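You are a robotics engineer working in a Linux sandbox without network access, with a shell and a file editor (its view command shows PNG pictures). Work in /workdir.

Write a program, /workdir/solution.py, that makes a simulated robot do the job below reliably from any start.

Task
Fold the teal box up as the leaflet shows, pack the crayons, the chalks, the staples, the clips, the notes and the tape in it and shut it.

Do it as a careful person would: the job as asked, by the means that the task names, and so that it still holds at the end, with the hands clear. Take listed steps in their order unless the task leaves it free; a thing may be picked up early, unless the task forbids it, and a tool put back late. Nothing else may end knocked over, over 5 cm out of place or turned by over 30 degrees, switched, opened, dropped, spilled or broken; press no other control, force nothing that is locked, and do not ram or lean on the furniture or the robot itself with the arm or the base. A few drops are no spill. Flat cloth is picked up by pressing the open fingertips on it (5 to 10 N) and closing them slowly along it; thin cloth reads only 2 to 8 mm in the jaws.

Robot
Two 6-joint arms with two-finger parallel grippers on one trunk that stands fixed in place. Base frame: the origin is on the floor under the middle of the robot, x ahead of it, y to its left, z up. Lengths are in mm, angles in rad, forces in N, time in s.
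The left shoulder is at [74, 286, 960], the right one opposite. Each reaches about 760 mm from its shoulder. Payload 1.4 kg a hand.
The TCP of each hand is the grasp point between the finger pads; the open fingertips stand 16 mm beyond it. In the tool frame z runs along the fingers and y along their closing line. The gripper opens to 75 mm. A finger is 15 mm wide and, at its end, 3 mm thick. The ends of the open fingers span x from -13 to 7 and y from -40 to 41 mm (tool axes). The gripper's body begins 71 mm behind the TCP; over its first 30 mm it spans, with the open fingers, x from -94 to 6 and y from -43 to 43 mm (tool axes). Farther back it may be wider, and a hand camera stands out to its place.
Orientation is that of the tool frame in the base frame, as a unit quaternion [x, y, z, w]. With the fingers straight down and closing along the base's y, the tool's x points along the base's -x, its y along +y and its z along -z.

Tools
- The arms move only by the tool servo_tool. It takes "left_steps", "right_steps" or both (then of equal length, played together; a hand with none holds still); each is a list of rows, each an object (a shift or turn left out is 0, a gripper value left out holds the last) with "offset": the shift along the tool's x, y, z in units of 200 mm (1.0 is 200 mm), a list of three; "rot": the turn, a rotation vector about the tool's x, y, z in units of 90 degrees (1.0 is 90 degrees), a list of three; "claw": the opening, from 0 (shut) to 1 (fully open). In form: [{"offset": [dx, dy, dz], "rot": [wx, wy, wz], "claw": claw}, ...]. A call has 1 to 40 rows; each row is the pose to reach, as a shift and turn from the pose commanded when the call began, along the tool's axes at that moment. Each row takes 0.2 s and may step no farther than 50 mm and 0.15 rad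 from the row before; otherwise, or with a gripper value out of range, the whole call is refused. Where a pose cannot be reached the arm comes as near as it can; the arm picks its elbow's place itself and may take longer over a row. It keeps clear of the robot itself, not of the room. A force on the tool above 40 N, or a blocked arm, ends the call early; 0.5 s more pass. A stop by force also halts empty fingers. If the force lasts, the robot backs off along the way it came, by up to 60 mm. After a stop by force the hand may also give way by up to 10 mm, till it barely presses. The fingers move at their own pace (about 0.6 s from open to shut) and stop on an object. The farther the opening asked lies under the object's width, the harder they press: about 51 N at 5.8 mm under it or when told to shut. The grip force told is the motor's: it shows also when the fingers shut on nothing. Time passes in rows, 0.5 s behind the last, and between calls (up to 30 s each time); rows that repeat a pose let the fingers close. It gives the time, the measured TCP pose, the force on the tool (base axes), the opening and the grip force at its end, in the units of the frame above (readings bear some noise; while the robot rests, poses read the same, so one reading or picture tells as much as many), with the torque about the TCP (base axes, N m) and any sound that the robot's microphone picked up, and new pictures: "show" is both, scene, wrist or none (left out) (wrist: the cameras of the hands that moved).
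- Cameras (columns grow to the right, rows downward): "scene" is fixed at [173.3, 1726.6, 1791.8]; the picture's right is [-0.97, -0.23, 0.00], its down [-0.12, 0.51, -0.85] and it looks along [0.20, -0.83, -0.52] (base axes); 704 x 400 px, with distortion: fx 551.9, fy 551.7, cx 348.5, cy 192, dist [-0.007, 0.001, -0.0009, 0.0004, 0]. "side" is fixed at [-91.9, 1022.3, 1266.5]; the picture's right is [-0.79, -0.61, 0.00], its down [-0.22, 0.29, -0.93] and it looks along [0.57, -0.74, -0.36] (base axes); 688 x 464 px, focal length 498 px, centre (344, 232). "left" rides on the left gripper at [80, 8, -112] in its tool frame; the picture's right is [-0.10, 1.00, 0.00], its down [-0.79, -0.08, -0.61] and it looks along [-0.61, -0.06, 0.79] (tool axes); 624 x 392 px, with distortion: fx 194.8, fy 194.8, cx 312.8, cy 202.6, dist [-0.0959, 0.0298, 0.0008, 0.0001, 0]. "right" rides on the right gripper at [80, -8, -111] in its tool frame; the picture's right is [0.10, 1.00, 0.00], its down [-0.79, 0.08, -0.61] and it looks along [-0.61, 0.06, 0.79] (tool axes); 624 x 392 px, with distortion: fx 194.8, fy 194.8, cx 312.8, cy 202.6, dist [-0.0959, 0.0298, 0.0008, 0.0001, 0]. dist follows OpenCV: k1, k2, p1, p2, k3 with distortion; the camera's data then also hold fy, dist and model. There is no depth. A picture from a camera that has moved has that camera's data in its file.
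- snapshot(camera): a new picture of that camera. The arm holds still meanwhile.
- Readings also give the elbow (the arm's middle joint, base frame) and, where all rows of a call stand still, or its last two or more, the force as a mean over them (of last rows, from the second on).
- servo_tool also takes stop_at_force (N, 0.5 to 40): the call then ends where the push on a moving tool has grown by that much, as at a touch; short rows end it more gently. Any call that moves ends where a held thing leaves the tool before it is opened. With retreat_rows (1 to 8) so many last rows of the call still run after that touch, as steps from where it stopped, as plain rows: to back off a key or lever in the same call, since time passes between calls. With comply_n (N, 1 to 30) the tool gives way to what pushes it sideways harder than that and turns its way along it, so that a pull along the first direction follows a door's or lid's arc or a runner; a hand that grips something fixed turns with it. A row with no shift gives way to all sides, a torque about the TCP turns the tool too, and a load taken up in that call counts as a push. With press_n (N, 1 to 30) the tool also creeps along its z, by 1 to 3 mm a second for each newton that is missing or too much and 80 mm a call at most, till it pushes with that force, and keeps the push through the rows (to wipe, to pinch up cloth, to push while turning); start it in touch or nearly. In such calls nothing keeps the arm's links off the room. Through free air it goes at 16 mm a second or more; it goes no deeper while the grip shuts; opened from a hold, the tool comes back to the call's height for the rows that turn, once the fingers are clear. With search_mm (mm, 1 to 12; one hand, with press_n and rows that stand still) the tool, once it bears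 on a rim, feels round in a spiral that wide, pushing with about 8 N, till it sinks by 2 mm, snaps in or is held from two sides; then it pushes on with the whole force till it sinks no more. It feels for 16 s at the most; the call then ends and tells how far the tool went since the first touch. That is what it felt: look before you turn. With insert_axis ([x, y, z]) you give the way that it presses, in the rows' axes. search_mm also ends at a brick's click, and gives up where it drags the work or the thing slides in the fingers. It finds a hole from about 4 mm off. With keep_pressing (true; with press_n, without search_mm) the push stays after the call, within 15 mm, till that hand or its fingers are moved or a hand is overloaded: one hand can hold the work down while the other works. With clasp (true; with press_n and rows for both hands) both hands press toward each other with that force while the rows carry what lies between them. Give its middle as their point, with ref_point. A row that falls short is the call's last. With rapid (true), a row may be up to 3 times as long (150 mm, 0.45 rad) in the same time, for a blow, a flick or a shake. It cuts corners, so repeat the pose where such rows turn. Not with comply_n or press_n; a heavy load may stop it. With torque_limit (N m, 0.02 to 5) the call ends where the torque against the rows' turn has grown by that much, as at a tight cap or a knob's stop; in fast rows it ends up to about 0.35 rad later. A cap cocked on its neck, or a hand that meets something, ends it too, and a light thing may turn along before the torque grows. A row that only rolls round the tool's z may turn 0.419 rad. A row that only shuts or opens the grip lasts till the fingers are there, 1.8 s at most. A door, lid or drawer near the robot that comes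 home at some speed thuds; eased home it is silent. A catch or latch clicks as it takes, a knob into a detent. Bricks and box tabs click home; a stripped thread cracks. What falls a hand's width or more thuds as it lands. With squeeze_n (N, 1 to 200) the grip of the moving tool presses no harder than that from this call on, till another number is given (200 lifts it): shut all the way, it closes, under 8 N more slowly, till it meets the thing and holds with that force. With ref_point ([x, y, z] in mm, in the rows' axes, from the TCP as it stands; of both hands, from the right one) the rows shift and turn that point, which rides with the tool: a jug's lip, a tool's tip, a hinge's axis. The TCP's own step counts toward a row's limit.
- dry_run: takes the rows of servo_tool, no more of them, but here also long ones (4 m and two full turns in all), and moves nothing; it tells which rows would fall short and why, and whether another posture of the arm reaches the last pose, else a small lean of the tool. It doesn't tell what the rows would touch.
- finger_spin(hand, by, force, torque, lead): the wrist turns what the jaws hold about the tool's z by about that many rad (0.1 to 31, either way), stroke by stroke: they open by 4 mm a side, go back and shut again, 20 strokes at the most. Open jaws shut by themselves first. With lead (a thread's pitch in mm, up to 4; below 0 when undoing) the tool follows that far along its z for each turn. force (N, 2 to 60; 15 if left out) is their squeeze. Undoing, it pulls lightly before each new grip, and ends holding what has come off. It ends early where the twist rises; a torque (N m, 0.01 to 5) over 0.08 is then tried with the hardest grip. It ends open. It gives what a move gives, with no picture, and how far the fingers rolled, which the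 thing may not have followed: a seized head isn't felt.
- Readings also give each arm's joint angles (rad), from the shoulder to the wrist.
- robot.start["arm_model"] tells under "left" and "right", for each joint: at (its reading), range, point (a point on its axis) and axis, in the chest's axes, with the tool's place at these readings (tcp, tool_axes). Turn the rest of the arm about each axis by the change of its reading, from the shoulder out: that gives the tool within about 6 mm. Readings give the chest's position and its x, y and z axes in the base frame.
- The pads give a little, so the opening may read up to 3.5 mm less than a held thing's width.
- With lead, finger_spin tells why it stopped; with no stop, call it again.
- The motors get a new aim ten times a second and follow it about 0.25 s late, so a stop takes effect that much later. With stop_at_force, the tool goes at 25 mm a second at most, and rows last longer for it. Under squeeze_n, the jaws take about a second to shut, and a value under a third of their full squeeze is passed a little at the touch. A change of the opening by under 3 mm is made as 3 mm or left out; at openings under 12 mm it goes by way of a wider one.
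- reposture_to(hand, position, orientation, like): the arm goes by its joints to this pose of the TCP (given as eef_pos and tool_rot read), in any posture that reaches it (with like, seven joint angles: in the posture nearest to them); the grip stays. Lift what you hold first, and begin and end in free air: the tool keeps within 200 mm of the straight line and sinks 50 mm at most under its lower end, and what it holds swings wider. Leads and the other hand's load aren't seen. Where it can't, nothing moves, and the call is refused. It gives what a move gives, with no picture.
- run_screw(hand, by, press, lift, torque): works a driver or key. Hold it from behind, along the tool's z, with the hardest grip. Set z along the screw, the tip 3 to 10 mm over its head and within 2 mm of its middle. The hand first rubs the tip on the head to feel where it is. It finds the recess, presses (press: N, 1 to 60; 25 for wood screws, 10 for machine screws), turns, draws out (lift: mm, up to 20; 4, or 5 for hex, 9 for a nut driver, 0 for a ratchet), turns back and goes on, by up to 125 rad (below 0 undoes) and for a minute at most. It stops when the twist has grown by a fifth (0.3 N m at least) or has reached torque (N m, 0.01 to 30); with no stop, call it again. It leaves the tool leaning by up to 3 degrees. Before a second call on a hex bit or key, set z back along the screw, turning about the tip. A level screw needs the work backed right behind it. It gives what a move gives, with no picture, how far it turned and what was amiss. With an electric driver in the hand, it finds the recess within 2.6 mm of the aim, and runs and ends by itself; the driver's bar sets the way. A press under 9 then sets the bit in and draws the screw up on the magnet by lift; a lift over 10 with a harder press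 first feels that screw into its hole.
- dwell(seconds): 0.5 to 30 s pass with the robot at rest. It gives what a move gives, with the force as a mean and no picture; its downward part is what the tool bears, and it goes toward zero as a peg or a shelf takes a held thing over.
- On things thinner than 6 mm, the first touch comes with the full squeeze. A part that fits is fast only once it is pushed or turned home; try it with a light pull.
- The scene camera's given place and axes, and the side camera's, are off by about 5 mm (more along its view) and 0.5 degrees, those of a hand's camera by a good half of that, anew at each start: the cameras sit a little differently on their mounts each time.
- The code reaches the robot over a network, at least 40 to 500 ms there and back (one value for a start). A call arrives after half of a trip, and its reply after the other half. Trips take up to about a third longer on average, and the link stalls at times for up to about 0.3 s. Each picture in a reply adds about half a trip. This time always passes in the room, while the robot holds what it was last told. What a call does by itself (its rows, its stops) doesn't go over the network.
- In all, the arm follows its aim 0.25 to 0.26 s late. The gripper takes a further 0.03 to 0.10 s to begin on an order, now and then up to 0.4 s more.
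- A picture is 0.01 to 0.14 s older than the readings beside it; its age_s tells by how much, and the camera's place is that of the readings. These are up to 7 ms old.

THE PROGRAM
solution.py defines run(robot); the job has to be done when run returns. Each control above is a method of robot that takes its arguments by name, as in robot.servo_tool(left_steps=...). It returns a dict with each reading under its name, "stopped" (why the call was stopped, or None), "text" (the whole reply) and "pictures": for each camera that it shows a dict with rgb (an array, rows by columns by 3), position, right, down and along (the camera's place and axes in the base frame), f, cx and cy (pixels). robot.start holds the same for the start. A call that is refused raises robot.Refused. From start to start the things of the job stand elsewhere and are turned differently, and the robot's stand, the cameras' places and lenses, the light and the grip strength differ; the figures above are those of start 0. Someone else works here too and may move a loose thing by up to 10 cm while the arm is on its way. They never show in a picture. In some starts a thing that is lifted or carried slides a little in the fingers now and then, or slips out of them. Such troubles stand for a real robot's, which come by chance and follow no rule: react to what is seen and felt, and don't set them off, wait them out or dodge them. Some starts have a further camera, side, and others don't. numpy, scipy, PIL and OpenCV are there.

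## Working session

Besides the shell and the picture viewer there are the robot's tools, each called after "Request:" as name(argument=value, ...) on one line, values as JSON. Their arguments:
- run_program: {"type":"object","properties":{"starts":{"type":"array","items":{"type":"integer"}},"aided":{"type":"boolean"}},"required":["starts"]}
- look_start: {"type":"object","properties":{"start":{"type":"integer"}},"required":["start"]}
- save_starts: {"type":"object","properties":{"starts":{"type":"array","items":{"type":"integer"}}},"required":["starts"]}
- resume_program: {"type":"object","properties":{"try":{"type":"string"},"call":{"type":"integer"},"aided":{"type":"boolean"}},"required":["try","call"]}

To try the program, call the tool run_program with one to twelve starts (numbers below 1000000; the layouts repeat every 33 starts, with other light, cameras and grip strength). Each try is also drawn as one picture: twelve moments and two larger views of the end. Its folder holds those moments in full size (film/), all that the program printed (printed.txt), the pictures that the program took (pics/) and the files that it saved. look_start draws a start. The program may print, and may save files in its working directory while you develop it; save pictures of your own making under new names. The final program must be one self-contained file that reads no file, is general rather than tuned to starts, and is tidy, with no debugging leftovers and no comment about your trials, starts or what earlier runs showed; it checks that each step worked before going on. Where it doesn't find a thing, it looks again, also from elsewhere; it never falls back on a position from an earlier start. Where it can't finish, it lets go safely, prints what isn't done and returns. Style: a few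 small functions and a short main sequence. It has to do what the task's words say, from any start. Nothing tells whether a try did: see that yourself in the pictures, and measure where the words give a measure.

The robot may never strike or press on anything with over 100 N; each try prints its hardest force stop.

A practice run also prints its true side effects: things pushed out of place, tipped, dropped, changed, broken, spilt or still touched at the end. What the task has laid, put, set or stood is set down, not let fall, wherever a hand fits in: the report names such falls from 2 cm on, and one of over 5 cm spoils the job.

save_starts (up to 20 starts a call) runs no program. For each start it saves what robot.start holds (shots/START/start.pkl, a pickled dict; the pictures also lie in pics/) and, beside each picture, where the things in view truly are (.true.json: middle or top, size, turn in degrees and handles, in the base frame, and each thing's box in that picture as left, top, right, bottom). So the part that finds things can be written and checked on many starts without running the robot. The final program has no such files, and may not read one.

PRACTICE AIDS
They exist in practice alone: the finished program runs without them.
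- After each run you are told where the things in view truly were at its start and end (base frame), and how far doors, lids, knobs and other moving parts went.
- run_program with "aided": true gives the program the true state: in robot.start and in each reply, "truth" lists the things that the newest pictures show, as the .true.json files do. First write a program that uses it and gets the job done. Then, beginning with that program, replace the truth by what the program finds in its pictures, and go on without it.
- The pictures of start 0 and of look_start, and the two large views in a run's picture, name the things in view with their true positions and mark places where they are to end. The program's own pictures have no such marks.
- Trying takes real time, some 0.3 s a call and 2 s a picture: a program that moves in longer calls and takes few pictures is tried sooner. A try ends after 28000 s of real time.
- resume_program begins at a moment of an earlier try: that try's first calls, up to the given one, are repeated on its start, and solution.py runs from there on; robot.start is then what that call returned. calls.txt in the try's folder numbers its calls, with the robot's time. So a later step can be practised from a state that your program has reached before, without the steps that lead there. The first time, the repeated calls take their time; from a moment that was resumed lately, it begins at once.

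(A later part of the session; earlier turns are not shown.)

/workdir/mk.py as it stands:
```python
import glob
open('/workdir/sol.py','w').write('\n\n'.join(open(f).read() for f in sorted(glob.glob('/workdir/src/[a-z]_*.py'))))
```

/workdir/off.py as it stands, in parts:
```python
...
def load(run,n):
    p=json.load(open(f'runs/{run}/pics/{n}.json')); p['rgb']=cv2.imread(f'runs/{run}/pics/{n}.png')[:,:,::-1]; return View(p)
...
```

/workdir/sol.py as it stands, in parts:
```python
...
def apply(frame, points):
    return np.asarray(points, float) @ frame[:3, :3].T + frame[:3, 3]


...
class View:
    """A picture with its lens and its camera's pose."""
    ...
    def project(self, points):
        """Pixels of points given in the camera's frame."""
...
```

```bash
cd /workdir && export OMP_NUM_THREADS=1 && python3 - <<'E'
from sol import *
import pickle
s=pickle.load(open('shots/0/start.pkl','rb')); ims=[]
for cam in ('scene','side'):
    v=View(s['pictures'][cam]); sc=2
    im=np.ascontiguousarray(cv2.resize(np.clip(v.rgb*1.6,0,255).astype(np.uint8),None,fx=sc,fy=sc,interpolation=cv2.INTER_CUBIC)[:,:,::-1])
    for x,z,c in ((140,845,(0,0,255)),(140,805,(0,255,0)),(170,845,(255,255,0))):
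        P=v.project(apply(inv(v.pose),np.array([[x,y,z] for y in range(-400,520,40)],float)))
        for p in P: cv2.circle(im,tuple(np.int32((p+.5)*sc)),2,c,-1)
    ims.append(im[100:800,300:1250])
cv2.imwrite('v/a.png',np.hstack(ims))
E
cat /tmp/mk1.txt /tmp/mk2.txt | cut -c1-420 | tail -6
```

```text
8 e208 [283.  97. -91.] | l6 l6 l6 >383,187,-106=0x@4 l0 l0 l0 | L10(7) L10(7) >408,217,134=11x@10 L10(6) L6(2) >383,247,179=6,17x@18 l6 | L12(7) l0 | >333,217,-91=12x@26 L12(7) >333,247,14=26x@32 L25(16) >508,187,134=0,11,0x@37 r0 r0 r0 r11 r11 r11 l0 l0 >408,247,179=34x@50 l34 | >333,37,-1=16,0,0,5,0,0,5x@57 r0 r0 r5 r0 r0 r5 | L16(16) rows 4203
26 e252 [360. 302. -96.] | l0 l0 l0 l2 l2 l2 | >335,272,-111=26x@6 L20(15) L20(15) >410,272,114=18xxx@10 L9(6) L9(6) >385,422,-6=0,592x@16 l0 | >335,362,174=35,0x@19 L33(17) l0 | >360,212,-96=12x@24 L12(8) >410,212,54=22xxx@28 L17(14) >535,242,84=0,0,54x@32 l0 l0 l0 l0 l0 l0 >510,242,39=0x@38 l0 l0 >410,302,-6=34x@43 l34 | l0 l2 l1 l0 l0 l4 | L27(16) rows 4624
1 e250 [431. 255. -61.] | l5 l5 l5 >356,285,-106=0x@4 l0 l0 l0 | >331,345,164=21x@7 L12(9) L12(9) >431,285,119=13x@11 L10(7) L10(7) >381,435,-1=0,582x@15 l0 | >331,345,164=29,0x@17 L29(15) l0 | >331,255,-91=12x@22 L12(7) >331,255,14=25x@25 L25(16) >306,285,-91=0,0,75x@28 l0 l0 l0 l0 l0 l0 >431,225,14=0x@33 l0 l0 >406,225,-16=34x@38 l34 | >331,195,-16=25,3,4,29,21,7,37x@42 l3 l4 l7 l21 r29 l37 | L25(24) rows 4510
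4 e188 [342. 160.  15.] | l30 l30 >342,160,15=30@2 l30 >442,190,75=0x@4 l0 l0 l0 | >292,310,180=18x@8 L18(15) L18(15) >392,220,135=13x@12 L12(7) L8(2) >417,310,180=6,19x@19 l6 | L10(7) l0 | >317,220,-90=12x@25 L12(7) >342,250,15=25x@30 L25(13) >267,250,-90=0,0,63x@35 l0 l0 l0 l0 l0 l0 >367,160,-0=0x@41 l0 l0 >392,130,-30=34x@49 l34 | >342,100,-0=16,3,8,0,3,8,1x@54 r3 r8 l0 r3 r9 l1 | L16(16) rows 4334
12 e256 [486. 277. -84.] | l0 l0 l0 l0 l0 l0 | >336,337,-174=12x@9 L12(9) L12(9) >411,217,111=9x@13 L9(4) L6(2) >461,337,-144=0,464x@19 l0 | >361,307,141=31,0x@22 L29(16) l0 | >336,247,-99=13x@26 L13(10) >336,247,6=27x@31 L27(18) >536,247,81=0,0,47x@34 l0 l0 l0 l0 l0 l0 >511,247,36=0x@40 l0 l0 >411,277,-9=34x@45 l34 | >336,127,6=16,0,12,5,1,1,20x@50 l0 r12 l5 l1 l1 r20 | L16(16) rows 4394
```

View /workdir/v/a.png

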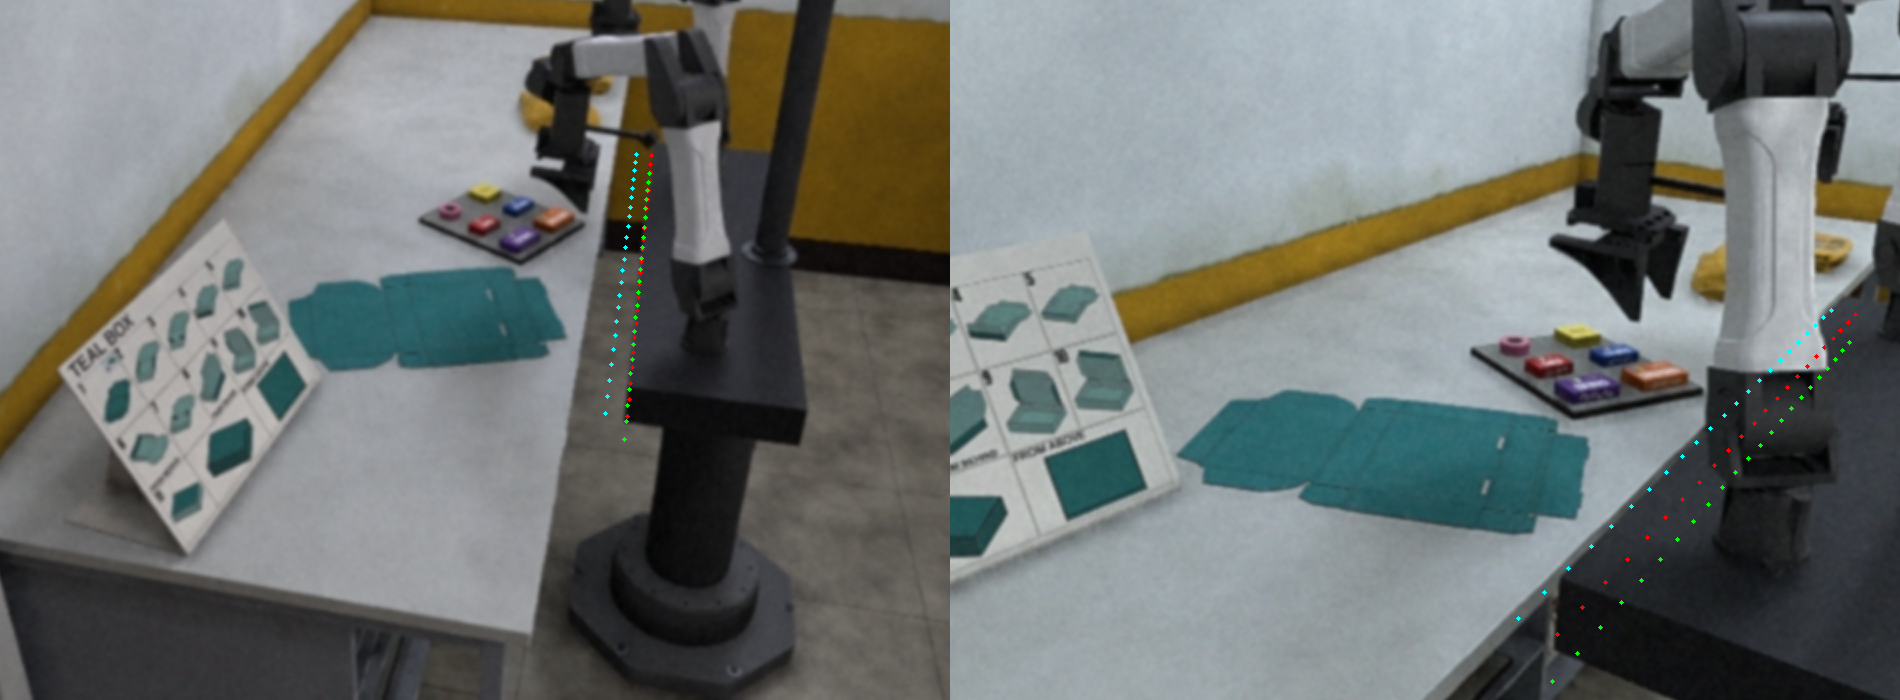

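```bash
cd /workdir; export OMP_NUM_THREADS=1 OPENBLAS_NUM_THREADS=1; cat /tmp/mk1.txt | tail -20; cat /tmp/mk2.txt | tail -20; ps aux | grep mockall | head; python3 mk.py; ls -la sol.py solution.py final*.py; diff -r src src_099 | wc -l
```

```text
8 e208 [283.  97. -91.] | l6 l6 l6 >383,187,-106=0x@4 l0 l0 l0 | L10(7) L10(7) >408,217,134=11x@10 L10(6) L6(2) >383,247,179=6,17x@18 l6 | L12(7) l0 | >333,217,-91=12x@26 L12(7) >333,247,14=26x@32 L25(16) >508,187,134=0,11,0x@37 r0 r0 r0 r11 r11 r11 l0 l0 >408,247,179=34x@50 l34 | >333,37,-1=16,0,0,5,0,0,5x@57 r0 r0 r5 r0 r0 r5 | L16(16) rows 4203
26 e252 [360. 302. -96.] | l0 l0 l0 l2 l2 l2 | >335,272,-111=26x@6 L20(15) L20(15) >410,272,114=18xxx@10 L9(6) L9(6) >385,422,-6=0,592x@16 l0 | >335,362,174=35,0x@19 L33(17) l0 | >360,212,-96=12x@24 L12(8) >410,212,54=22xxx@28 L17(14) >535,242,84=0,0,54x@32 l0 l0 l0 l0 l0 l0 >510,242,39=0x@38 l0 l0 >410,302,-6=34x@43 l34 | l0 l2 l1 l0 l0 l4 | L27(16) rows 4624
1 e250 [431. 255. -61.] | l5 l5 l5 >356,285,-106=0x@4 l0 l0 l0 | >331,345,164=21x@7 L12(9) L12(9) >431,285,119=13x@11 L10(7) L10(7) >381,435,-1=0,582x@15 l0 | >331,345,164=29,0x@17 L29(15) l0 | >331,255,-91=12x@22 L12(7) >331,255,14=25x@25 L25(16) >306,285,-91=0,0,75x@28 l0 l0 l0 l0 l0 l0 >431,225,14=0x@33 l0 l0 >406,225,-16=34x@38 l34 | >331,195,-16=25,3,4,29,21,7,37x@42 l3 l4 l7 l21 r29 l37 | L25(24) rows 4510
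4 e188 [342. 160.  15.] | l30 l30 >342,160,15=30@2 l30 >442,190,75=0x@4 l0 l0 l0 | >292,310,180=18x@8 L18(15) L18(15) >392,220,135=13x@12 L12(7) L8(2) >417,310,180=6,19x@19 l6 | L10(7) l0 | >317,220,-90=12x@25 L12(7) >342,250,15=25x@30 L25(13) >267,250,-90=0,0,63x@35 l0 l0 l0 l0 l0 l0 >367,160,-0=0x@41 l0 l0 >392,130,-30=34x@49 l34 | >342,100,-0=16,3,8,0,3,8,1x@54 r3 r8 l0 r3 r9 l1 | L16(16) rows 4334
12 e256 [486. 277. -84.] | l0 l0 l0 l0 l0 l0 | >336,337,-174=12x@9 L12(9) L12(9) >411,217,111=9x@13 L9(4) L6(2) >461,337,-144=0,464x@19 l0 | >361,307,141=31,0x@22 L29(16) l0 | >336,247,-99=13x@26 L13(10) >336,247,6=27x@31 L27(18) >536,247,81=0,0,47x@34 l0 l0 l0 l0 l0 l0 >511,247,36=0x@40 l0 l0 >411,277,-9=34x@45 l34 | >336,127,6=16,0,12,5,1,1,20x@50 l0 r12 l5 l1 l1 r20 | L16(16) rows 4394
15 e308 [409. 184. -99.] | l0 l0 l0 l1 l1 l1 | L20(17) L20(17) >434,214,141=11x@9 L7(3) L9(4) >434,274,171=6,17x@16 l6 | L7(7) l0 | >359,154,-99=12x@23 L12(8) >434,154,51=22xxx@28 L17(13) >584,124,66=0,0,59x@32 l0 l0 l0 l0 l0 l0 >509,154,21=0x@38 l0 l0 >409,184,-24=34x@47 l34 | >384,34,-9=16,0,6,11,1,4,13x@53 r0 r6 r11 r1 r4 r13 | L16(16) rows 4149
agent    21030  0.0  0.0   4320  2640 ?        S    13:18   0:00 grep mockall
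-rw-r--r-- 1 agent agent 110946 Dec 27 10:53 final.py
-rw-r--r-- 1 agent agent 110946 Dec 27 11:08 final_099.py
-rw-r--r-- 1 agent agent 113464 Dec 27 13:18 sol.py
-rw-r--r-- 1 agent agent 110946 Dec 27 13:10 solution.py
69
```

```bash
cd /workdir; diff -r src_099 src -u --exclude=__pycache__
```

```text
diff -r -u '--exclude=__pycache__' src_099/d_arm.py src/d_arm.py
--- src_099/d_arm.py	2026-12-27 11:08:28.347827841 +0000
+++ src/d_arm.py	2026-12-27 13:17:12.889552329 +0000
@@ -51,7 +51,7 @@
         outward = 50 * np.sign(self.shoulder[1])
         self.parked = pointing(self.shoulder + apply(turn(Z, outward), [235, 0, 10]), outward)
         self.offsets, self.middles = np.zeros(6), self.balls_at_rest()
-        self.gap, self.most_give, self.margin = JAWS, 92, 40
+        self.gap, self.most_give, self.margin, self.droop = JAWS, 92, 40, 0
         self.load = self.source = None                       # the thing last gripped, and the pose in which that was
         self.note(start)
         self.restart()
diff -r -u '--exclude=__pycache__' src_099/e_look.py src/e_look.py
--- src_099/e_look.py	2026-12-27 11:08:28.347548431 +0000
+++ src/e_look.py	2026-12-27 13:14:01.918200660 +0000
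@@ -33,6 +33,10 @@
     def rim(self, changes={}):
         return carried(panel_frames({**self.angles, **changes})[RIM_PANEL], RIM_POINT)
 
+    def rim_of(self, name, wanted=True):
+        """Points on the rims of a panel and of all that hang on it, or else of all the others."""
+        return self.rim()[np.isin(RIM_PANEL, borne_by([name])) == wanted][::4]
+
     def raised(self, but=(), changes={}):
         """Points on the rims of the panels that stand off the table, in the box frame."""
         wanted = (self.rim(changes)[:, 2] > 8) & ~np.isin(RIM_PANEL, [NAMES.index(name) for name in but])
@@ -124,7 +128,7 @@
             if not len(rivals) or shown > 1 and scores.max() - rivals.max() > 44 - 12 * shown:
                 return True
         elif index == 2 and patient and not shown:
-            name = NAMES[job.misfit[1:].argmax() + 1]
+            name = max(NAMES[1:], key=lambda name: job.misfit[borne_by([name])].sum())
             if examine(job, arm, outcomes(job, name, -48 * ('ear' in name), 108), False) and name in guesses[0]:
                 return True
     job.angles = job.angles if shown else before
diff -r -u '--exclude=__pycache__' src_099/f_plan.py src/f_plan.py
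--- src_099/f_plan.py	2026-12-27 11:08:28.347143615 +0000
+++ src/f_plan.py	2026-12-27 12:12:43.734856213 +0000
@@ -76,7 +76,7 @@
     """The cost of each way for each arm, with the box in each of these frames."""
     poses, across = frames[:, None, None] @ ways.poses, frames[:, None, :3, :3] @ ways.across
     overhang = sum(np.maximum(limit - spots_at(frames, points)[..., 0].min(1), 0)
-                   for limit, points in ((job.edge, ways.footing), (PLATFORM_FRONT + 15, ways.swept)))
+                   for limit, points in ((job.edge, ways.footing), (PLATFORM_FRONT + 30, ways.swept)))
     gaps = norm(spots_at(frames, job.raised()[::3])[:, :, None] - apply(ways.shunned, HAND_SPOTS), axis=-1).min((1, 2))
     overhang += 0.4 * np.maximum(80 - gaps, 0)
     table = np.zeros((len(frames), 2, 1)) + ways.penalties + (5 * overhang[:, None] + 3 * intrusion(job, poses).max(2))[:, None]
diff -r -u '--exclude=__pycache__' src_099/h_tray.py src/h_tray.py
--- src_099/h_tray.py	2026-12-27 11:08:28.347964482 +0000
+++ src/h_tray.py	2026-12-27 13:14:01.918999534 +0000
@@ -77,10 +77,6 @@
     require(work_on(job, name, 66, step, 3), f'the {name} would not fold')
 
 
-def lid_corners(job, changes={}):
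-    return apply(job.panel('lid', changes), [(x, y, 0) for x in (-102, 102) for y in (119, 270)])
-
-
 def tipped(wall, angle):
     """The tray's pose when tipped over a wall's hinge."""
     outward = PANELS[wall][1]
@@ -95,7 +91,7 @@
     penalties += 4 * np.maximum(12 - clearance(poses[:, -1], 0, flat[(flat @ outward > 120) | (flat[:, 2] < 0)]), 0)
     penalties += np.maximum(50 - spots_at(grips, [-FINGER_END * Z])[:, 0] @ outward, 0) / 2.2
     footing = [(x, outward[1] * y, 0) for x in (-70, 70) for y in (0, 145)]
-    return Ways(grips, poses, penalties, footing, down=5, swept=lid_corners(job, {'back wall': 0}))
+    return Ways(grips, poses, penalties, footing, down=5, swept=job.rim_of(wall, False))
 
 
 def raise_wall(job, wall, most, wanted, later=()):
@@ -111,7 +107,7 @@
         job.move(arm, [aim._replace(push=-2 * Z) for aim in route[::-2]] + job.aims([grip]))
         release(job, arm, 34)
 
-    work_on(job, wall, wanted, step, 4)
+    work_on(job, wall, wanted, step, 6)
     require(job.angles[wall] > 10, f'the {wall} would not rise')
 
 
diff -r -u '--exclude=__pycache__' src_099/j_lid.py src/j_lid.py
--- src_099/j_lid.py	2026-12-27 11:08:28.348499471 +0000
+++ src/j_lid.py	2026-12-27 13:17:12.888945918 +0000
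@@ -54,7 +54,7 @@
                for y, z, lean, gap in ((-71, 48, 58, 15), (-105, 95, 68, 45), (-59, 56, 68, 45))]
               for tilt in (-20, -10, 0, 10, 20) for roll in (-90, 90)]
     return Ways(hands, poses, 60 * abs(poses[:, 0, 0, 2]) ** 2, floor_points([-60, 50]), 12, held=np.array(fronts),
-                walls=job.raised(FLAP, {'back wall': 90, 'lid': 55})[::2], swept=lid_corners(job))
+                walls=job.raised(FLAP, {'back wall': 90, 'lid': 55})[::2], swept=job.rim_of('lid'))
 
 
 def lower_lid(job, arm, hand, grip):
@@ -107,23 +107,29 @@
 
 
 def push_tuck(job, arm, hook, jaws, frame, lid):
-    """Bend the tuck in with the other hand's upper fingertip and lower it behind the front wall; tells whether it gave."""
+    """Bend the tuck in with the other hand's upper fingertip and lower it behind the front wall; tells whether it went.
+
+    The fingertip must not sink under the tuck's edge, so it aims higher by as much as it is felt to droop.
+    """
     def both(fronts, *hooked):
         aims = placed(frame, [at_front(jaws, *row) for row in fronts])
         job.play({pusher: pusher.line(aims, 3), **({arm: arm.line(hook(*hooked), 2.5)} if hooked else {})})
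         trace(job, pusher, f'tuck {(pusher.tip() - pusher.goal)[:3, 3] @ frame[:3, :3]} {np.round(felt_lid(job, arm))}')
         return ((pusher.tip() - pusher.goal)[:3, 3] @ frame[:3, :3])[1:]
 
-    pusher, felt = job.other(arm), felt_lid(job, arm)[0]
+    pusher, felt, lift = job.other(arm), felt_lid(job, arm)[0], job.other(arm).droop
     _, y, z = apply(job.panel('tuck', {'back wall': 90, 'lid': lid}), [0, 280, 0])
     both([(y - 10, z + 3, 0, 0, 53), (y, z, 2, 0.5, 53)])
-    back, up = both([((y - 56) / 2, z - 2.5, 6, 1.5, 53), (-56, z - 5, 10, 2, 53)], felt, 5.5, 1.5)
-    if back > -9 and -8 < up < 9:
-        back, up = both([(-58, 60, 11, 3)], felt + 76 - lid, 8, 8)
-        if back > -9 and up < 9:
-            both([(-60, 56, 9, 1)], felt + 81 - lid, 7, 11)
-            both([(-63, 57, 3), (-82, 62)], felt + 83 - lid, 4, 10)
-            return True
+    back, up = both([((y - 56) / 2, z + (lift - 5) / 2, 6, 1.5, 53), (-56, z + lift - 5, 10, 2, 53)], felt, 5.5, 1.5)
+    pusher.droop = np.clip(-up - 5, -4, 14)
+    if back > -9 and -12 < up + lift < 9:
+        lift = max(pusher.droop, 0)
+        back, up = both([(-58, 63 + lift, 11, 3)], felt + 76 - lid, 8, 10)
+        for down in (12, 16, 20) if back > -9 and up < 9 else ():
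+            both([(-60, 57 + lift, 9, 1)], felt + 81 - lid, 7, down)
+            if felt_lid(job, arm)[0] > felt + 79 - lid:
+                both([(-63, 57 + lift, 3), (-82, 62 + lift)], felt + 83 - lid, 4, 10)
+                return True
     _, _, height = apply(inv(frame) @ pusher.tip(), Y * np.sign(jaws[2, 1]) * 22.5)
     both([(-70, height, 3), (-105, height)], felt, 2, 3)
     return False
```

```bash
cd /workdir; export OMP_NUM_THREADS=1 OPENBLAS_NUM_THREADS=1; cat src/j_lid.py; python3 fin.py; ls -la final.py; python3 -c "import ast;ast.parse(open('final.py').read())"
```

```text
# ---------------------------------------------------------------- the lid

# One hand is hooked over the lid's hinge: its leading fingertip lies on the lid, the other behind the back wall.
AJAR, BENT, HOOK_LEAN, LID_HINGE = 67, 22, 33, np.array([0, 74, 46.3])
# The angles of the back wall and the lid, the fingertip's reach from the lid's hinge, and its push forward and down.
RISING = [(60, 4, 82, 2, -0.3), (75, 6, 68, 3.2, 2), (88, 8, 54, 4.4, 4), (90, 15, 52, 5.5, 4)]


def on_lid(job, hand, wall, lid, reach, forward=0, down=0):
    """The aim at which the hook touches the lid at these angles; while the lid leans back, the finger meets its edge."""
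    hand = turn(X, 0.85 * max(lid - AJAR, 0)) @ hand
    span, frame = hand[:3, 1] * np.sign(hand[1, 1]), job.panel('lid', {'back wall': wall, 'lid': lid})
    slope = max(np.arctan2(-hand[:3, 2] @ frame[:3, 2], -hand[:3, 2] @ frame[:3, 1]) + 0.2, 0)
    tip = apply(frame, [0, 253 - (134 - reach) * np.cos(slope), (reach - 134) * np.sin(slope)])
    tip += hand[:3, 2] / hand[2, 2] * max(6 - tip[2], 0)
    gap = min((reach * cos_sin(max(lid, AJAR))[1] + 5) / span[1], JAWS) * np.interp(wall, (45, 75), (0, 1))
    return Aim(shift(*tip + span * gap / 2) @ hand, gap, (0, -forward, -down))


def lid_path(job, hand):
    """The aims that bring the back wall up and start the lid on its way over.

    The finger must not slide down the edge of a lid that lies flat, or that buckles.  A lid that is bent already is
    pushed low down, or the wall stays behind.
    """
    wall, lid = job.angles['back wall'], job.angles['lid']
    if lid > BENT:
        end = on_lid(job, hand, 90, AJAR - 6, 52, 5.5, 2)
        return [Aim(shift(0, 125, 0) @ end.pose, end.gap), end]
    reach = np.interp(wall, (12, 22), (106, 84))
    arc = [(angle, lid, min(reach + (angle - wall) / 4, 108), 0.5, -1) for angle in np.arange(wall, 50, 7)]
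    rising = [(row[0], max(row[1], lid), *row[2:]) for row in RISING if row[0] > wall + 5 or row[0] == 90]
    return [on_lid(job, hand, *row) for row in [(wall - 8, lid, reach), *arc, *rising]]


def felt_lid(job, arm):
    """The lid's angle and the hook's reach, going by where the leading fingertip is."""
    _, y, z = min((apply(job.local(arm), side * Y * arm.opening / 2) - LID_HINGE for side in (1, -1)), key=lambda tip: tip[1])
    return heading([z, -y]) + 1.5, np.hypot(y, z)


def at_front(jaws, y, z, back=0, down=0, gap=45):
    """The aim with the upper fingertip at a point before the box, the lower one 17 mm farther out."""
    up = jaws[:3, 1] * np.sign(jaws[2, 1])
    return Aim(shift(*[0, y, z] - up * gap / 2) @ pose(jaws[:3, :3]), gap, (0, back, -down))


def lid_ways(job):
    """Hooks for one hand; the other first holds the front wall in its jaws and then pushes the tuck."""
    hands = [turn(Y, tilt) @ pointing((0, 0, 0), -90, HOOK_LEAN, roll) for tilt in (-15, 0, 15) for roll in (-90, 90)]
    poses = np.array([[on_lid(job, hand, *row).pose for row in ((25, 0, 82), (75, 6, 68), (90, 90, 52), (90, AJAR, 52))]
                      for hand in hands])
    fronts = [[at_front(pointing((0, 0, 0), 90, lean, roll) @ turn(Y, tilt), y, z, gap=gap).pose
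               for y, z, lean, gap in ((-71, 48, 58, 15), (-105, 95, 68, 45), (-59, 56, 68, 45))]
              for tilt in (-20, -10, 0, 10, 20) for roll in (-90, 90)]
    return Ways(hands, poses, 60 * abs(poses[:, 0, 0, 2]) ** 2, floor_points([-60, 50]), 12, held=np.array(fronts),
                walls=job.raised(FLAP, {'back wall': 90, 'lid': 55})[::2], swept=job.rim_of('lid'))


def lower_lid(job, arm, hand, grip):
    """Bring the lid over till it is nearly ajar while the other hand holds the front wall; gives the hook's aims."""
    def hook(lid, forward, down):
        return job.placed([on_lid(job, hand, 90, lid, reach, forward, down)])

    holder, path, reach = job.other(arm), lid_path(job, hand), 52
    press(job, holder, grip, 15, 14)
    leaving = job.aims([grip, shift(0, -8, 5) @ grip, shift(0, -40, 8) @ grip])
    job.move(holder, [Aim(None, None, job.frame[:3, :3] @ [0, 6, -15])], step=3)
    job.travel(arm, job.frame @ path[0].pose @ shift(0, 0, -60), path[0].gap)
    measure(job, arm, job.picture(arm))
    for index in range(0, len(path), 2):
        job.move(arm, job.placed(path[index:index + 2]), step=10)
        trace(job, arm, f'rise {((arm.tip() - arm.goal)[:3, 3] @ job.frame[:3, :3]).round()}')
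    if job.angles['lid'] > BENT:
        job.move(arm, hook(AJAR - 8, 2.4, 2.5), step=4)
    else:
        for down in (6.5, 9, 11):
            if felt_lid(job, arm)[1] > 60:
                job.move(arm, hook(15, 5.5, down), step=5)
        reach = np.clip(felt_lid(job, arm)[1], 44, 64)
        job.move(arm, [hook(lid, *np.multiply(310 / reach, cos_sin(lid)))[0] for lid in np.linspace(23, AJAR - 5, 5)], step=8)
    trace(job, arm, f'hook {np.round(felt_lid(job, arm))} {(arm.tip() - arm.goal)[:3, 3] @ job.frame[:3, :3]}')
    if felt_lid(job, arm)[1] > 72:
        raise Stopped
    job.move(holder, leaving, step=15)
    return hook


def see_tuck(job, arm, frame):
    """The box's frame as this arm sees it, and the lid's angle by the dark line under the tuck; none shows once it is in."""
    def along(image, spots):
        pixels = view.project(apply(inv(view.pose) @ frame, spots[:, None] + np.outer(range(-80, 81, 5), X)))
        return np.ma.masked_where(sample(view.clear, pixels, 0) == 0, sample(image, pixels))

    view, angles = job.picture(arm), {**job.angles, 'back wall': 90, 'lid': AJAR}
    frame, _, _, share = fit_box(view, frame, angles, {}, (16, 8, 4), (inv(frame) @ arm.tip())[:3, 3], 0.3, ['lid'])
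    if share < 0.1:
        raise Stopped
    wall, lids = np.array([(0, -75.5, z) for z in range(14, 62)]), np.arange(45, 84)
    green, teal = along(view.rgb[..., 1], wall), np.percentile(along(view.tint, wall).compressed(), 70)
    edges = np.array([apply(job.panel('tuck', {'back wall': 90, 'lid': lid}), [0, 294, 0]) for lid in lids])
    above, below = (along(view.tint, edges + step * Z).clip(0, teal) for step in (2, -2))
    lid = lids[(above - below).mean(1).argmax()]
    darkest = np.ma.median(green.min(0) / np.ma.median(green, 0))
    trace(job, arm, f'edge {lid} dark {darkest:.2f} share {share:.2f}')
    return frame, lid if darkest < 0.62 else None


def push_tuck(job, arm, hook, jaws, frame, lid):
    """Bend the tuck in with the other hand's upper fingertip and lower it behind the front wall; tells whether it went.

    The fingertip must not sink under the tuck's edge, so it aims higher by as much as it is felt to droop.
    """
    def both(fronts, *hooked):
        aims = placed(frame, [at_front(jaws, *row) for row in fronts])
        job.play({pusher: pusher.line(aims, 3), **({arm: arm.line(hook(*hooked), 2.5)} if hooked else {})})
        trace(job, pusher, f'tuck {(pusher.tip() - pusher.goal)[:3, 3] @ frame[:3, :3]} {np.round(felt_lid(job, arm))}')
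        return ((pusher.tip() - pusher.goal)[:3, 3] @ frame[:3, :3])[1:]

    pusher, felt, lift = job.other(arm), felt_lid(job, arm)[0], job.other(arm).droop
    _, y, z = apply(job.panel('tuck', {'back wall': 90, 'lid': lid}), [0, 280, 0])
    both([(y - 10, z + 3, 0, 0, 53), (y, z, 2, 0.5, 53)])
    back, up = both([((y - 56) / 2, z + (lift - 5) / 2, 6, 1.5, 53), (-56, z + lift - 5, 10, 2, 53)], felt, 5.5, 1.5)
    pusher.droop = np.clip(-up - 5, -4, 14)
    if back > -9 and -12 < up + lift < 9:
        lift = max(pusher.droop, 0)
        back, up = both([(-58, 63 + lift, 11, 3)], felt + 76 - lid, 8, 10)
        for down in (12, 16, 20) if back > -9 and up < 9 else ():
            both([(-60, 57 + lift, 9, 1)], felt + 81 - lid, 7, down)
            if felt_lid(job, arm)[0] > felt + 79 - lid:
                both([(-63, 57 + lift, 3), (-82, 62 + lift)], felt + 83 - lid, 4, 10)
                return True
    _, _, height = apply(inv(frame) @ pusher.tip(), Y * np.sign(jaws[2, 1]) * 22.5)
    both([(-70, height, 3), (-105, height)], felt, 2, 3)
    return False


def tuck_in(job, arm, hook, jaws, frame):
    """Set the lid just ajar by eye and push the tuck in, till it is seen to be in; tells whether it is."""
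    pusher, aimed, pushed = job.other(arm), AJAR - 6, False
    for _ in range(12):
        job.move(pusher, placed(frame, [at_front(jaws, -105, 95)]), step=15)
        frame, lid = see_tuck(job, pusher, frame)
        if lid is None and pushed:
            return True
        lid = lid or AJAR + 8
        if AJAR - 3 <= lid <= AJAR + 4:
            pushed = push_tuck(job, arm, hook, jaws, frame, lid)
            if pushed:
                continue
        aimed, pushed = np.clip(aimed + 0.8 * np.clip(AJAR - lid, -9, 9), 40, 76), False
        job.move(arm, hook(aimed, 2.4, 4.4), step=4)
    return False


def close_once(job):
    """Lower the lid and tuck it in; then press it home and keep it so while its creases settle."""
    arm, hand, (grip, jaws, _) = choose_pair(job, lid_ways(job))
    hover(job, job.other(arm), grip, 15)
    frame = job.frame
    hook = lower_lid(job, arm, hand, grip)
    inside = tuck_in(job, arm, hook, jaws, frame)
    job.move(job.other(arm), placed(frame, [at_front(jaws, -115, 95), at_front(jaws, -125, 130)]), step=15)
    if inside:
        job.move(arm, hook(88, 3, 22) + hook(94, 3, 22) * 4, step=3)
        job.wait(20)
        trace(job, arm, 'home')
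        job.angles.update({'back wall': 88, 'lid': 92, 'tuck': 90})
    job.move(arm, [Aim(), Aim(shift(0, 0, 8) @ arm.goal), Aim(shift(0, 25, 160) @ arm.goal)], step=10)


def press_lid(job):
    """Press a lid whose tuck is in down on its front part, and keep it so while its creases settle."""
    spots = np.array([pointing([0, -40, 48], yaw, pitch) for yaw in range(0, 360, 30) for pitch in (5, 20)])
    arm, spot = choose(job, Ways(spots, spots[:, None], 60 * (1 + spots[:, 2, 2]), floor_points([-60, 50]), down=14))
    hover(job, arm, spot, 0, 110)
    job.move(arm, job.aims([shift(0, 0, 40) @ spot]) + job.aims([shift(0, 0, 12) @ spot], down=3), step=5)
    press(job, arm, spot, 0, 14)
    job.wait(30)
    lift_off(job, arm)


def shut_lid(job):
    """Shut the lid, and see that it stays down."""
    def is_tucked():
        return job.angles['lid'] + job.angles['back wall'] > 150

    tucked = [{'lid': lid, 'back wall': 88, 'tuck': 90} for lid in (74, 80, 86, 92, 96)]
    sprung = [{'lid': lid, 'back wall': wall, 'tuck': min(job.angles['tuck'], 70) - 4}
              for lid in range(6, 61, 6) for wall in range(30, 73, 6)]
    for _ in range(6):
        if not is_tucked():
            arrange(job, [lid_ways(job)], 35)
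        attempt(job, press_lid if is_tucked() else close_once, job)
        job.wait(10)
        if not (is_tucked() and review(job, tucked, certain=False)):
            review(job, sprung + tucked)
        if job.angles['lid'] + job.angles['back wall'] > 172:
            return
    raise Failed('the lid would not stay shut')
2177 lines; long: []
-rw-r--r-- 1 agent agent 111446 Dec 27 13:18 final.py
```

```bash
cd /workdir; export OMP_NUM_THREADS=1 OPENBLAS_NUM_THREADS=1; sleep 45; cat /tmp/mk1.txt | tail -1; cat /tmp/mk2.txt | tail -1; ps aux | grep mockall | head -3
```

```text
3 e305 [ 465.  228. -100.] | l0 l0 l0 l0 l0 l0 | >415,228,-130=19x@7 L10(7) L10(7) >440,228,140=11x@13 L10(6) L9(6) >415,258,170=6,16x@21 l6 | L8(7) l0 | >390,228,-85=14x@29 L9(6) >415,138,50=21xxx@36 L18(15) >590,108,65=0,0,57x@40 l0 l0 l0 l0 l0 l0 >515,168,20=0x@46 l0 l0 >415,168,-25=34x@54 l34 | >390,18,5=16,5,3,13,0,5,8x@60 r5 r3 r13 r0 r5 r12 | L16(16) rows 4191
29 e288 [499. 203.  33.] | l27 l27 >449,203,63=0x@3 l0 l5 l5 l5 | >399,83,48=12x@9 R6(2) R6(2) >424,233,108=7x@16 L7(2) L7(2) >399,203,-177=2,15x@26 l2 | L7(4) l0 | >374,203,-87=13x@35 L8(5) >399,83,48=22xxx@42 L22(16) >524,173,138=3,0,0x@47 r3 r3 r3 r0 r0 r0 l0 l0 >424,263,-177=34x@58 l34 | >374,-7,3=16,0,2,6,2,0,7x@66 r0 r2 r6 r2 r0 r7 | L16(16) rows 4333
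agent    21090  0.0  0.0   4320  2648 ?        S    13:19   0:00 grep mockall
```

```bash
cd /workdir; ls -d */ | tr '\n' ' ' | head -c 1500; echo; for d in $(ls -d runs/100_* tries/100_* 100_* 2>/dev/null); do echo == $d; grep -E "edge |tuck \[|hook |home" $d/printed.txt | cut -c1-200; done
```

```text
__pycache__/ cases/ pics/ runs/ shots/ src/ src_083/ src_085/ src_086/ src_087/ src_089/ src_093/ src_094/ src_095/ src_096/ src_097/ src_099/ src_old/ start0/ v/ 
== runs/100_start107
== runs/100_start116
== runs/100_start125
```

```bash
cd /workdir; ls runs/100_start116; tail -30 runs/100_start116/printed.txt | cut -c1-220; grep -n "def trace" -A14 sol.py
```

```text
calls.txt
film
film.png
k_003_left.jpg
k_006_left.jpg
k_009_left.jpg
k_012_left.jpg
k_016_right.jpg
k_019_right.jpg
k_022_right.jpg
k_025_right.jpg
k_049_left.jpg
k_060_left.jpg
k_063_left.jpg
k_066_left.jpg
k_075_left.jpg
k_078_left.jpg
k_081_left.jpg
k_093_left.jpg
k_096_left.jpg
k_099_left.jpg
k_114_left.jpg
k_117_left.jpg
k_120_left.jpg
k_131_left.jpg
k_134_left.jpg
k_137_left.jpg
k_146_left.jpg
k_149_left.jpg
k_152_left.jpg
k_164_left.jpg
k_167_left.jpg
k_170_left.jpg
k_182_left.jpg
k_185_left.jpg
k_189_right.jpg
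k_195_left.jpg
k_207_right.jpg
k_210_right.jpg
k_213_right.jpg
k_219_left.jpg
k_231_right.jpg
k_234_right.jpg
k_237_right.jpg
k_241_left.jpg
k_248_left.jpg
k_252_right.jpg
k_258_left.jpg
k_270_right.jpg
k_273_right.jpg
k_276_right.jpg
k_280_left.jpg
k_287_left.jpg
k_290_left.jpg
k_295_left.jpg
k_300_left.jpg
k_303_left.jpg
k_307_right.jpg
k_313_left.jpg
k_339_left.jpg
k_342_left.jpg
k_349_left.jpg
k_356_left.jpg
k_360_right.jpg
k_366_left.jpg
k_375_right.jpg
k_378_right.jpg
k_382_left.jpg
k_389_left.jpg
k_393_right.jpg
k_399_left.jpg
k_408_right.jpg
k_411_right.jpg
k_414_right.jpg
k_418_left.jpg
k_421_left.jpg
k_428_left.jpg
k_431_left.jpg
k_442_left.jpg
k_445_left.jpg
k_448_left.jpg
k_451_left.jpg
k_454_left.jpg
k_463_left.jpg
k_466_left.jpg
k_469_left.jpg
k_481_left.jpg
k_484_left.jpg
k_487_left.jpg
k_498_left.jpg
k_501_left.jpg
k_504_left.jpg
k_507_left.jpg
k_516_left.jpg
k_519_left.jpg
k_522_left.jpg
k_525_left.jpg
k_528_left.jpg
k_540_left.jpg
k_543_left.jpg
k_546_left.jpg
k_553_left.jpg
k_556_left.jpg
k_567_left.jpg
k_570_left.jpg
k_573_left.jpg
k_582_left.jpg
k_585_left.jpg
k_588_left.jpg
k_597_left.jpg
k_600_left.jpg
k_603_left.jpg
k_606_left.jpg
k_613_left.jpg
k_616_left.jpg
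k_621_left.jpg
k_626_left.jpg
k_629_left.jpg
k_632_left.jpg
k_639_left.jpg
k_650_right.jpg
k_671_left.jpg
k_692_right.jpg
k_709_right.jpg
k_736_right.jpg
k_769_right.jpg
k_779_right.jpg
k_786_left.jpg
k_792_left.jpg
k_797_right.jpg
k_799_right.jpg
k_801_right.jpg
k_803_right.jpg
k_805_right.jpg
k_807_right.jpg
k_811_right.jpg
k_820_right.jpg
k_823_right.jpg
k_826_right.jpg
log.txt
m_003.pkl
m_006.pkl
m_009.pkl
m_012.pkl
m_016.pkl
m_019.pkl
m_022.pkl
m_025.pkl
m_049.pkl
m_060.pkl
m_063.pkl
m_066.pkl
m_075.pkl
m_078.pkl
m_081.pkl
m_093.pkl
m_096.pkl
m_099.pkl
m_114.pkl
m_117.pkl
m_120.pkl
m_131.pkl
m_134.pkl
m_137.pkl
m_146.pkl
m_149.pkl
m_152.pkl
m_164.pkl
m_167.pkl
m_170.pkl
m_182.pkl
m_185.pkl
m_189.pkl
m_195.pkl
m_207.pkl
m_210.pkl
m_213.pkl
m_219.pkl
m_231.pkl
m_234.pkl
m_237.pkl
m_241.pkl
m_248.pkl
m_252.pkl
m_258.pkl
m_270.pkl
m_273.pkl
m_276.pkl
m_280.pkl
m_287.pkl
m_290.pkl
m_300.pkl
m_303.pkl
m_307.pkl
m_313.pkl
m_339.pkl
m_342.pkl
m_349.pkl
m_356.pkl
m_360.pkl
m_366.pkl
m_375.pkl
m_378.pkl
m_382.pkl
m_389.pkl
m_393.pkl
m_399.pkl
m_408.pkl
m_411.pkl
m_414.pkl
m_418.pkl
m_421.pkl
m_428.pkl
m_431.pkl
m_442.pkl
m_445.pkl
m_448.pkl
m_451.pkl
m_454.pkl
m_463.pkl
m_466.pkl
m_469.pkl
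m_481.pkl
m_484.pkl
m_487.pkl
m_498.pkl
m_501.pkl
m_504.pkl
m_507.pkl
m_516.pkl
m_519.pkl
m_522.pkl
m_525.pkl
m_528.pkl
m_540.pkl
m_543.pkl
m_546.pkl
m_553.pkl
m_556.pkl
m_567.pkl
m_570.pkl
m_573.pkl
m_582.pkl
m_585.pkl
m_588.pkl
m_597.pkl
m_600.pkl
m_603.pkl
m_606.pkl
m_613.pkl
m_616.pkl
m_626.pkl
m_629.pkl
m_632.pkl
m_639.pkl
m_650.pkl
m_671.pkl
m_692.pkl
m_709.pkl
m_736.pkl
m_769.pkl
m_779.pkl
m_786.pkl
m_820.pkl
m_823.pkl
m_826.pkl
pics
printed.txt
solution.py
st_117.pkl
st_134.pkl
st_149.pkl
st_167.pkl
st_185.pkl
st_210.pkl
st_237.pkl
st_276.pkl
st_303.pkl
st_346.pkl
st_378.pkl
st_414.pkl
st_451.pkl
st_46.pkl
st_466.pkl
st_484.pkl
st_504.pkl
st_525.pkl
st_543.pkl
st_570.pkl
st_585.pkl
st_600.pkl
st_629.pkl
st_63.pkl
st_657.pkl
st_678.pkl
st_699.pkl
st_716.pkl
st_743.pkl
st_776.pkl
st_78.pkl
st_826.pkl
st_96.pkl
get_beari:46 fold_side:185 fold_fron:303 lock_wall:346 fold_back:629 pack_all:776 shut_lid:826 2797s stops 2 BAD 1
The box is folded, packed and shut.
2204:def trace(*args):
2205-    pass
2206-
2207-
2208-def mark(*args):
2209-    pass
```

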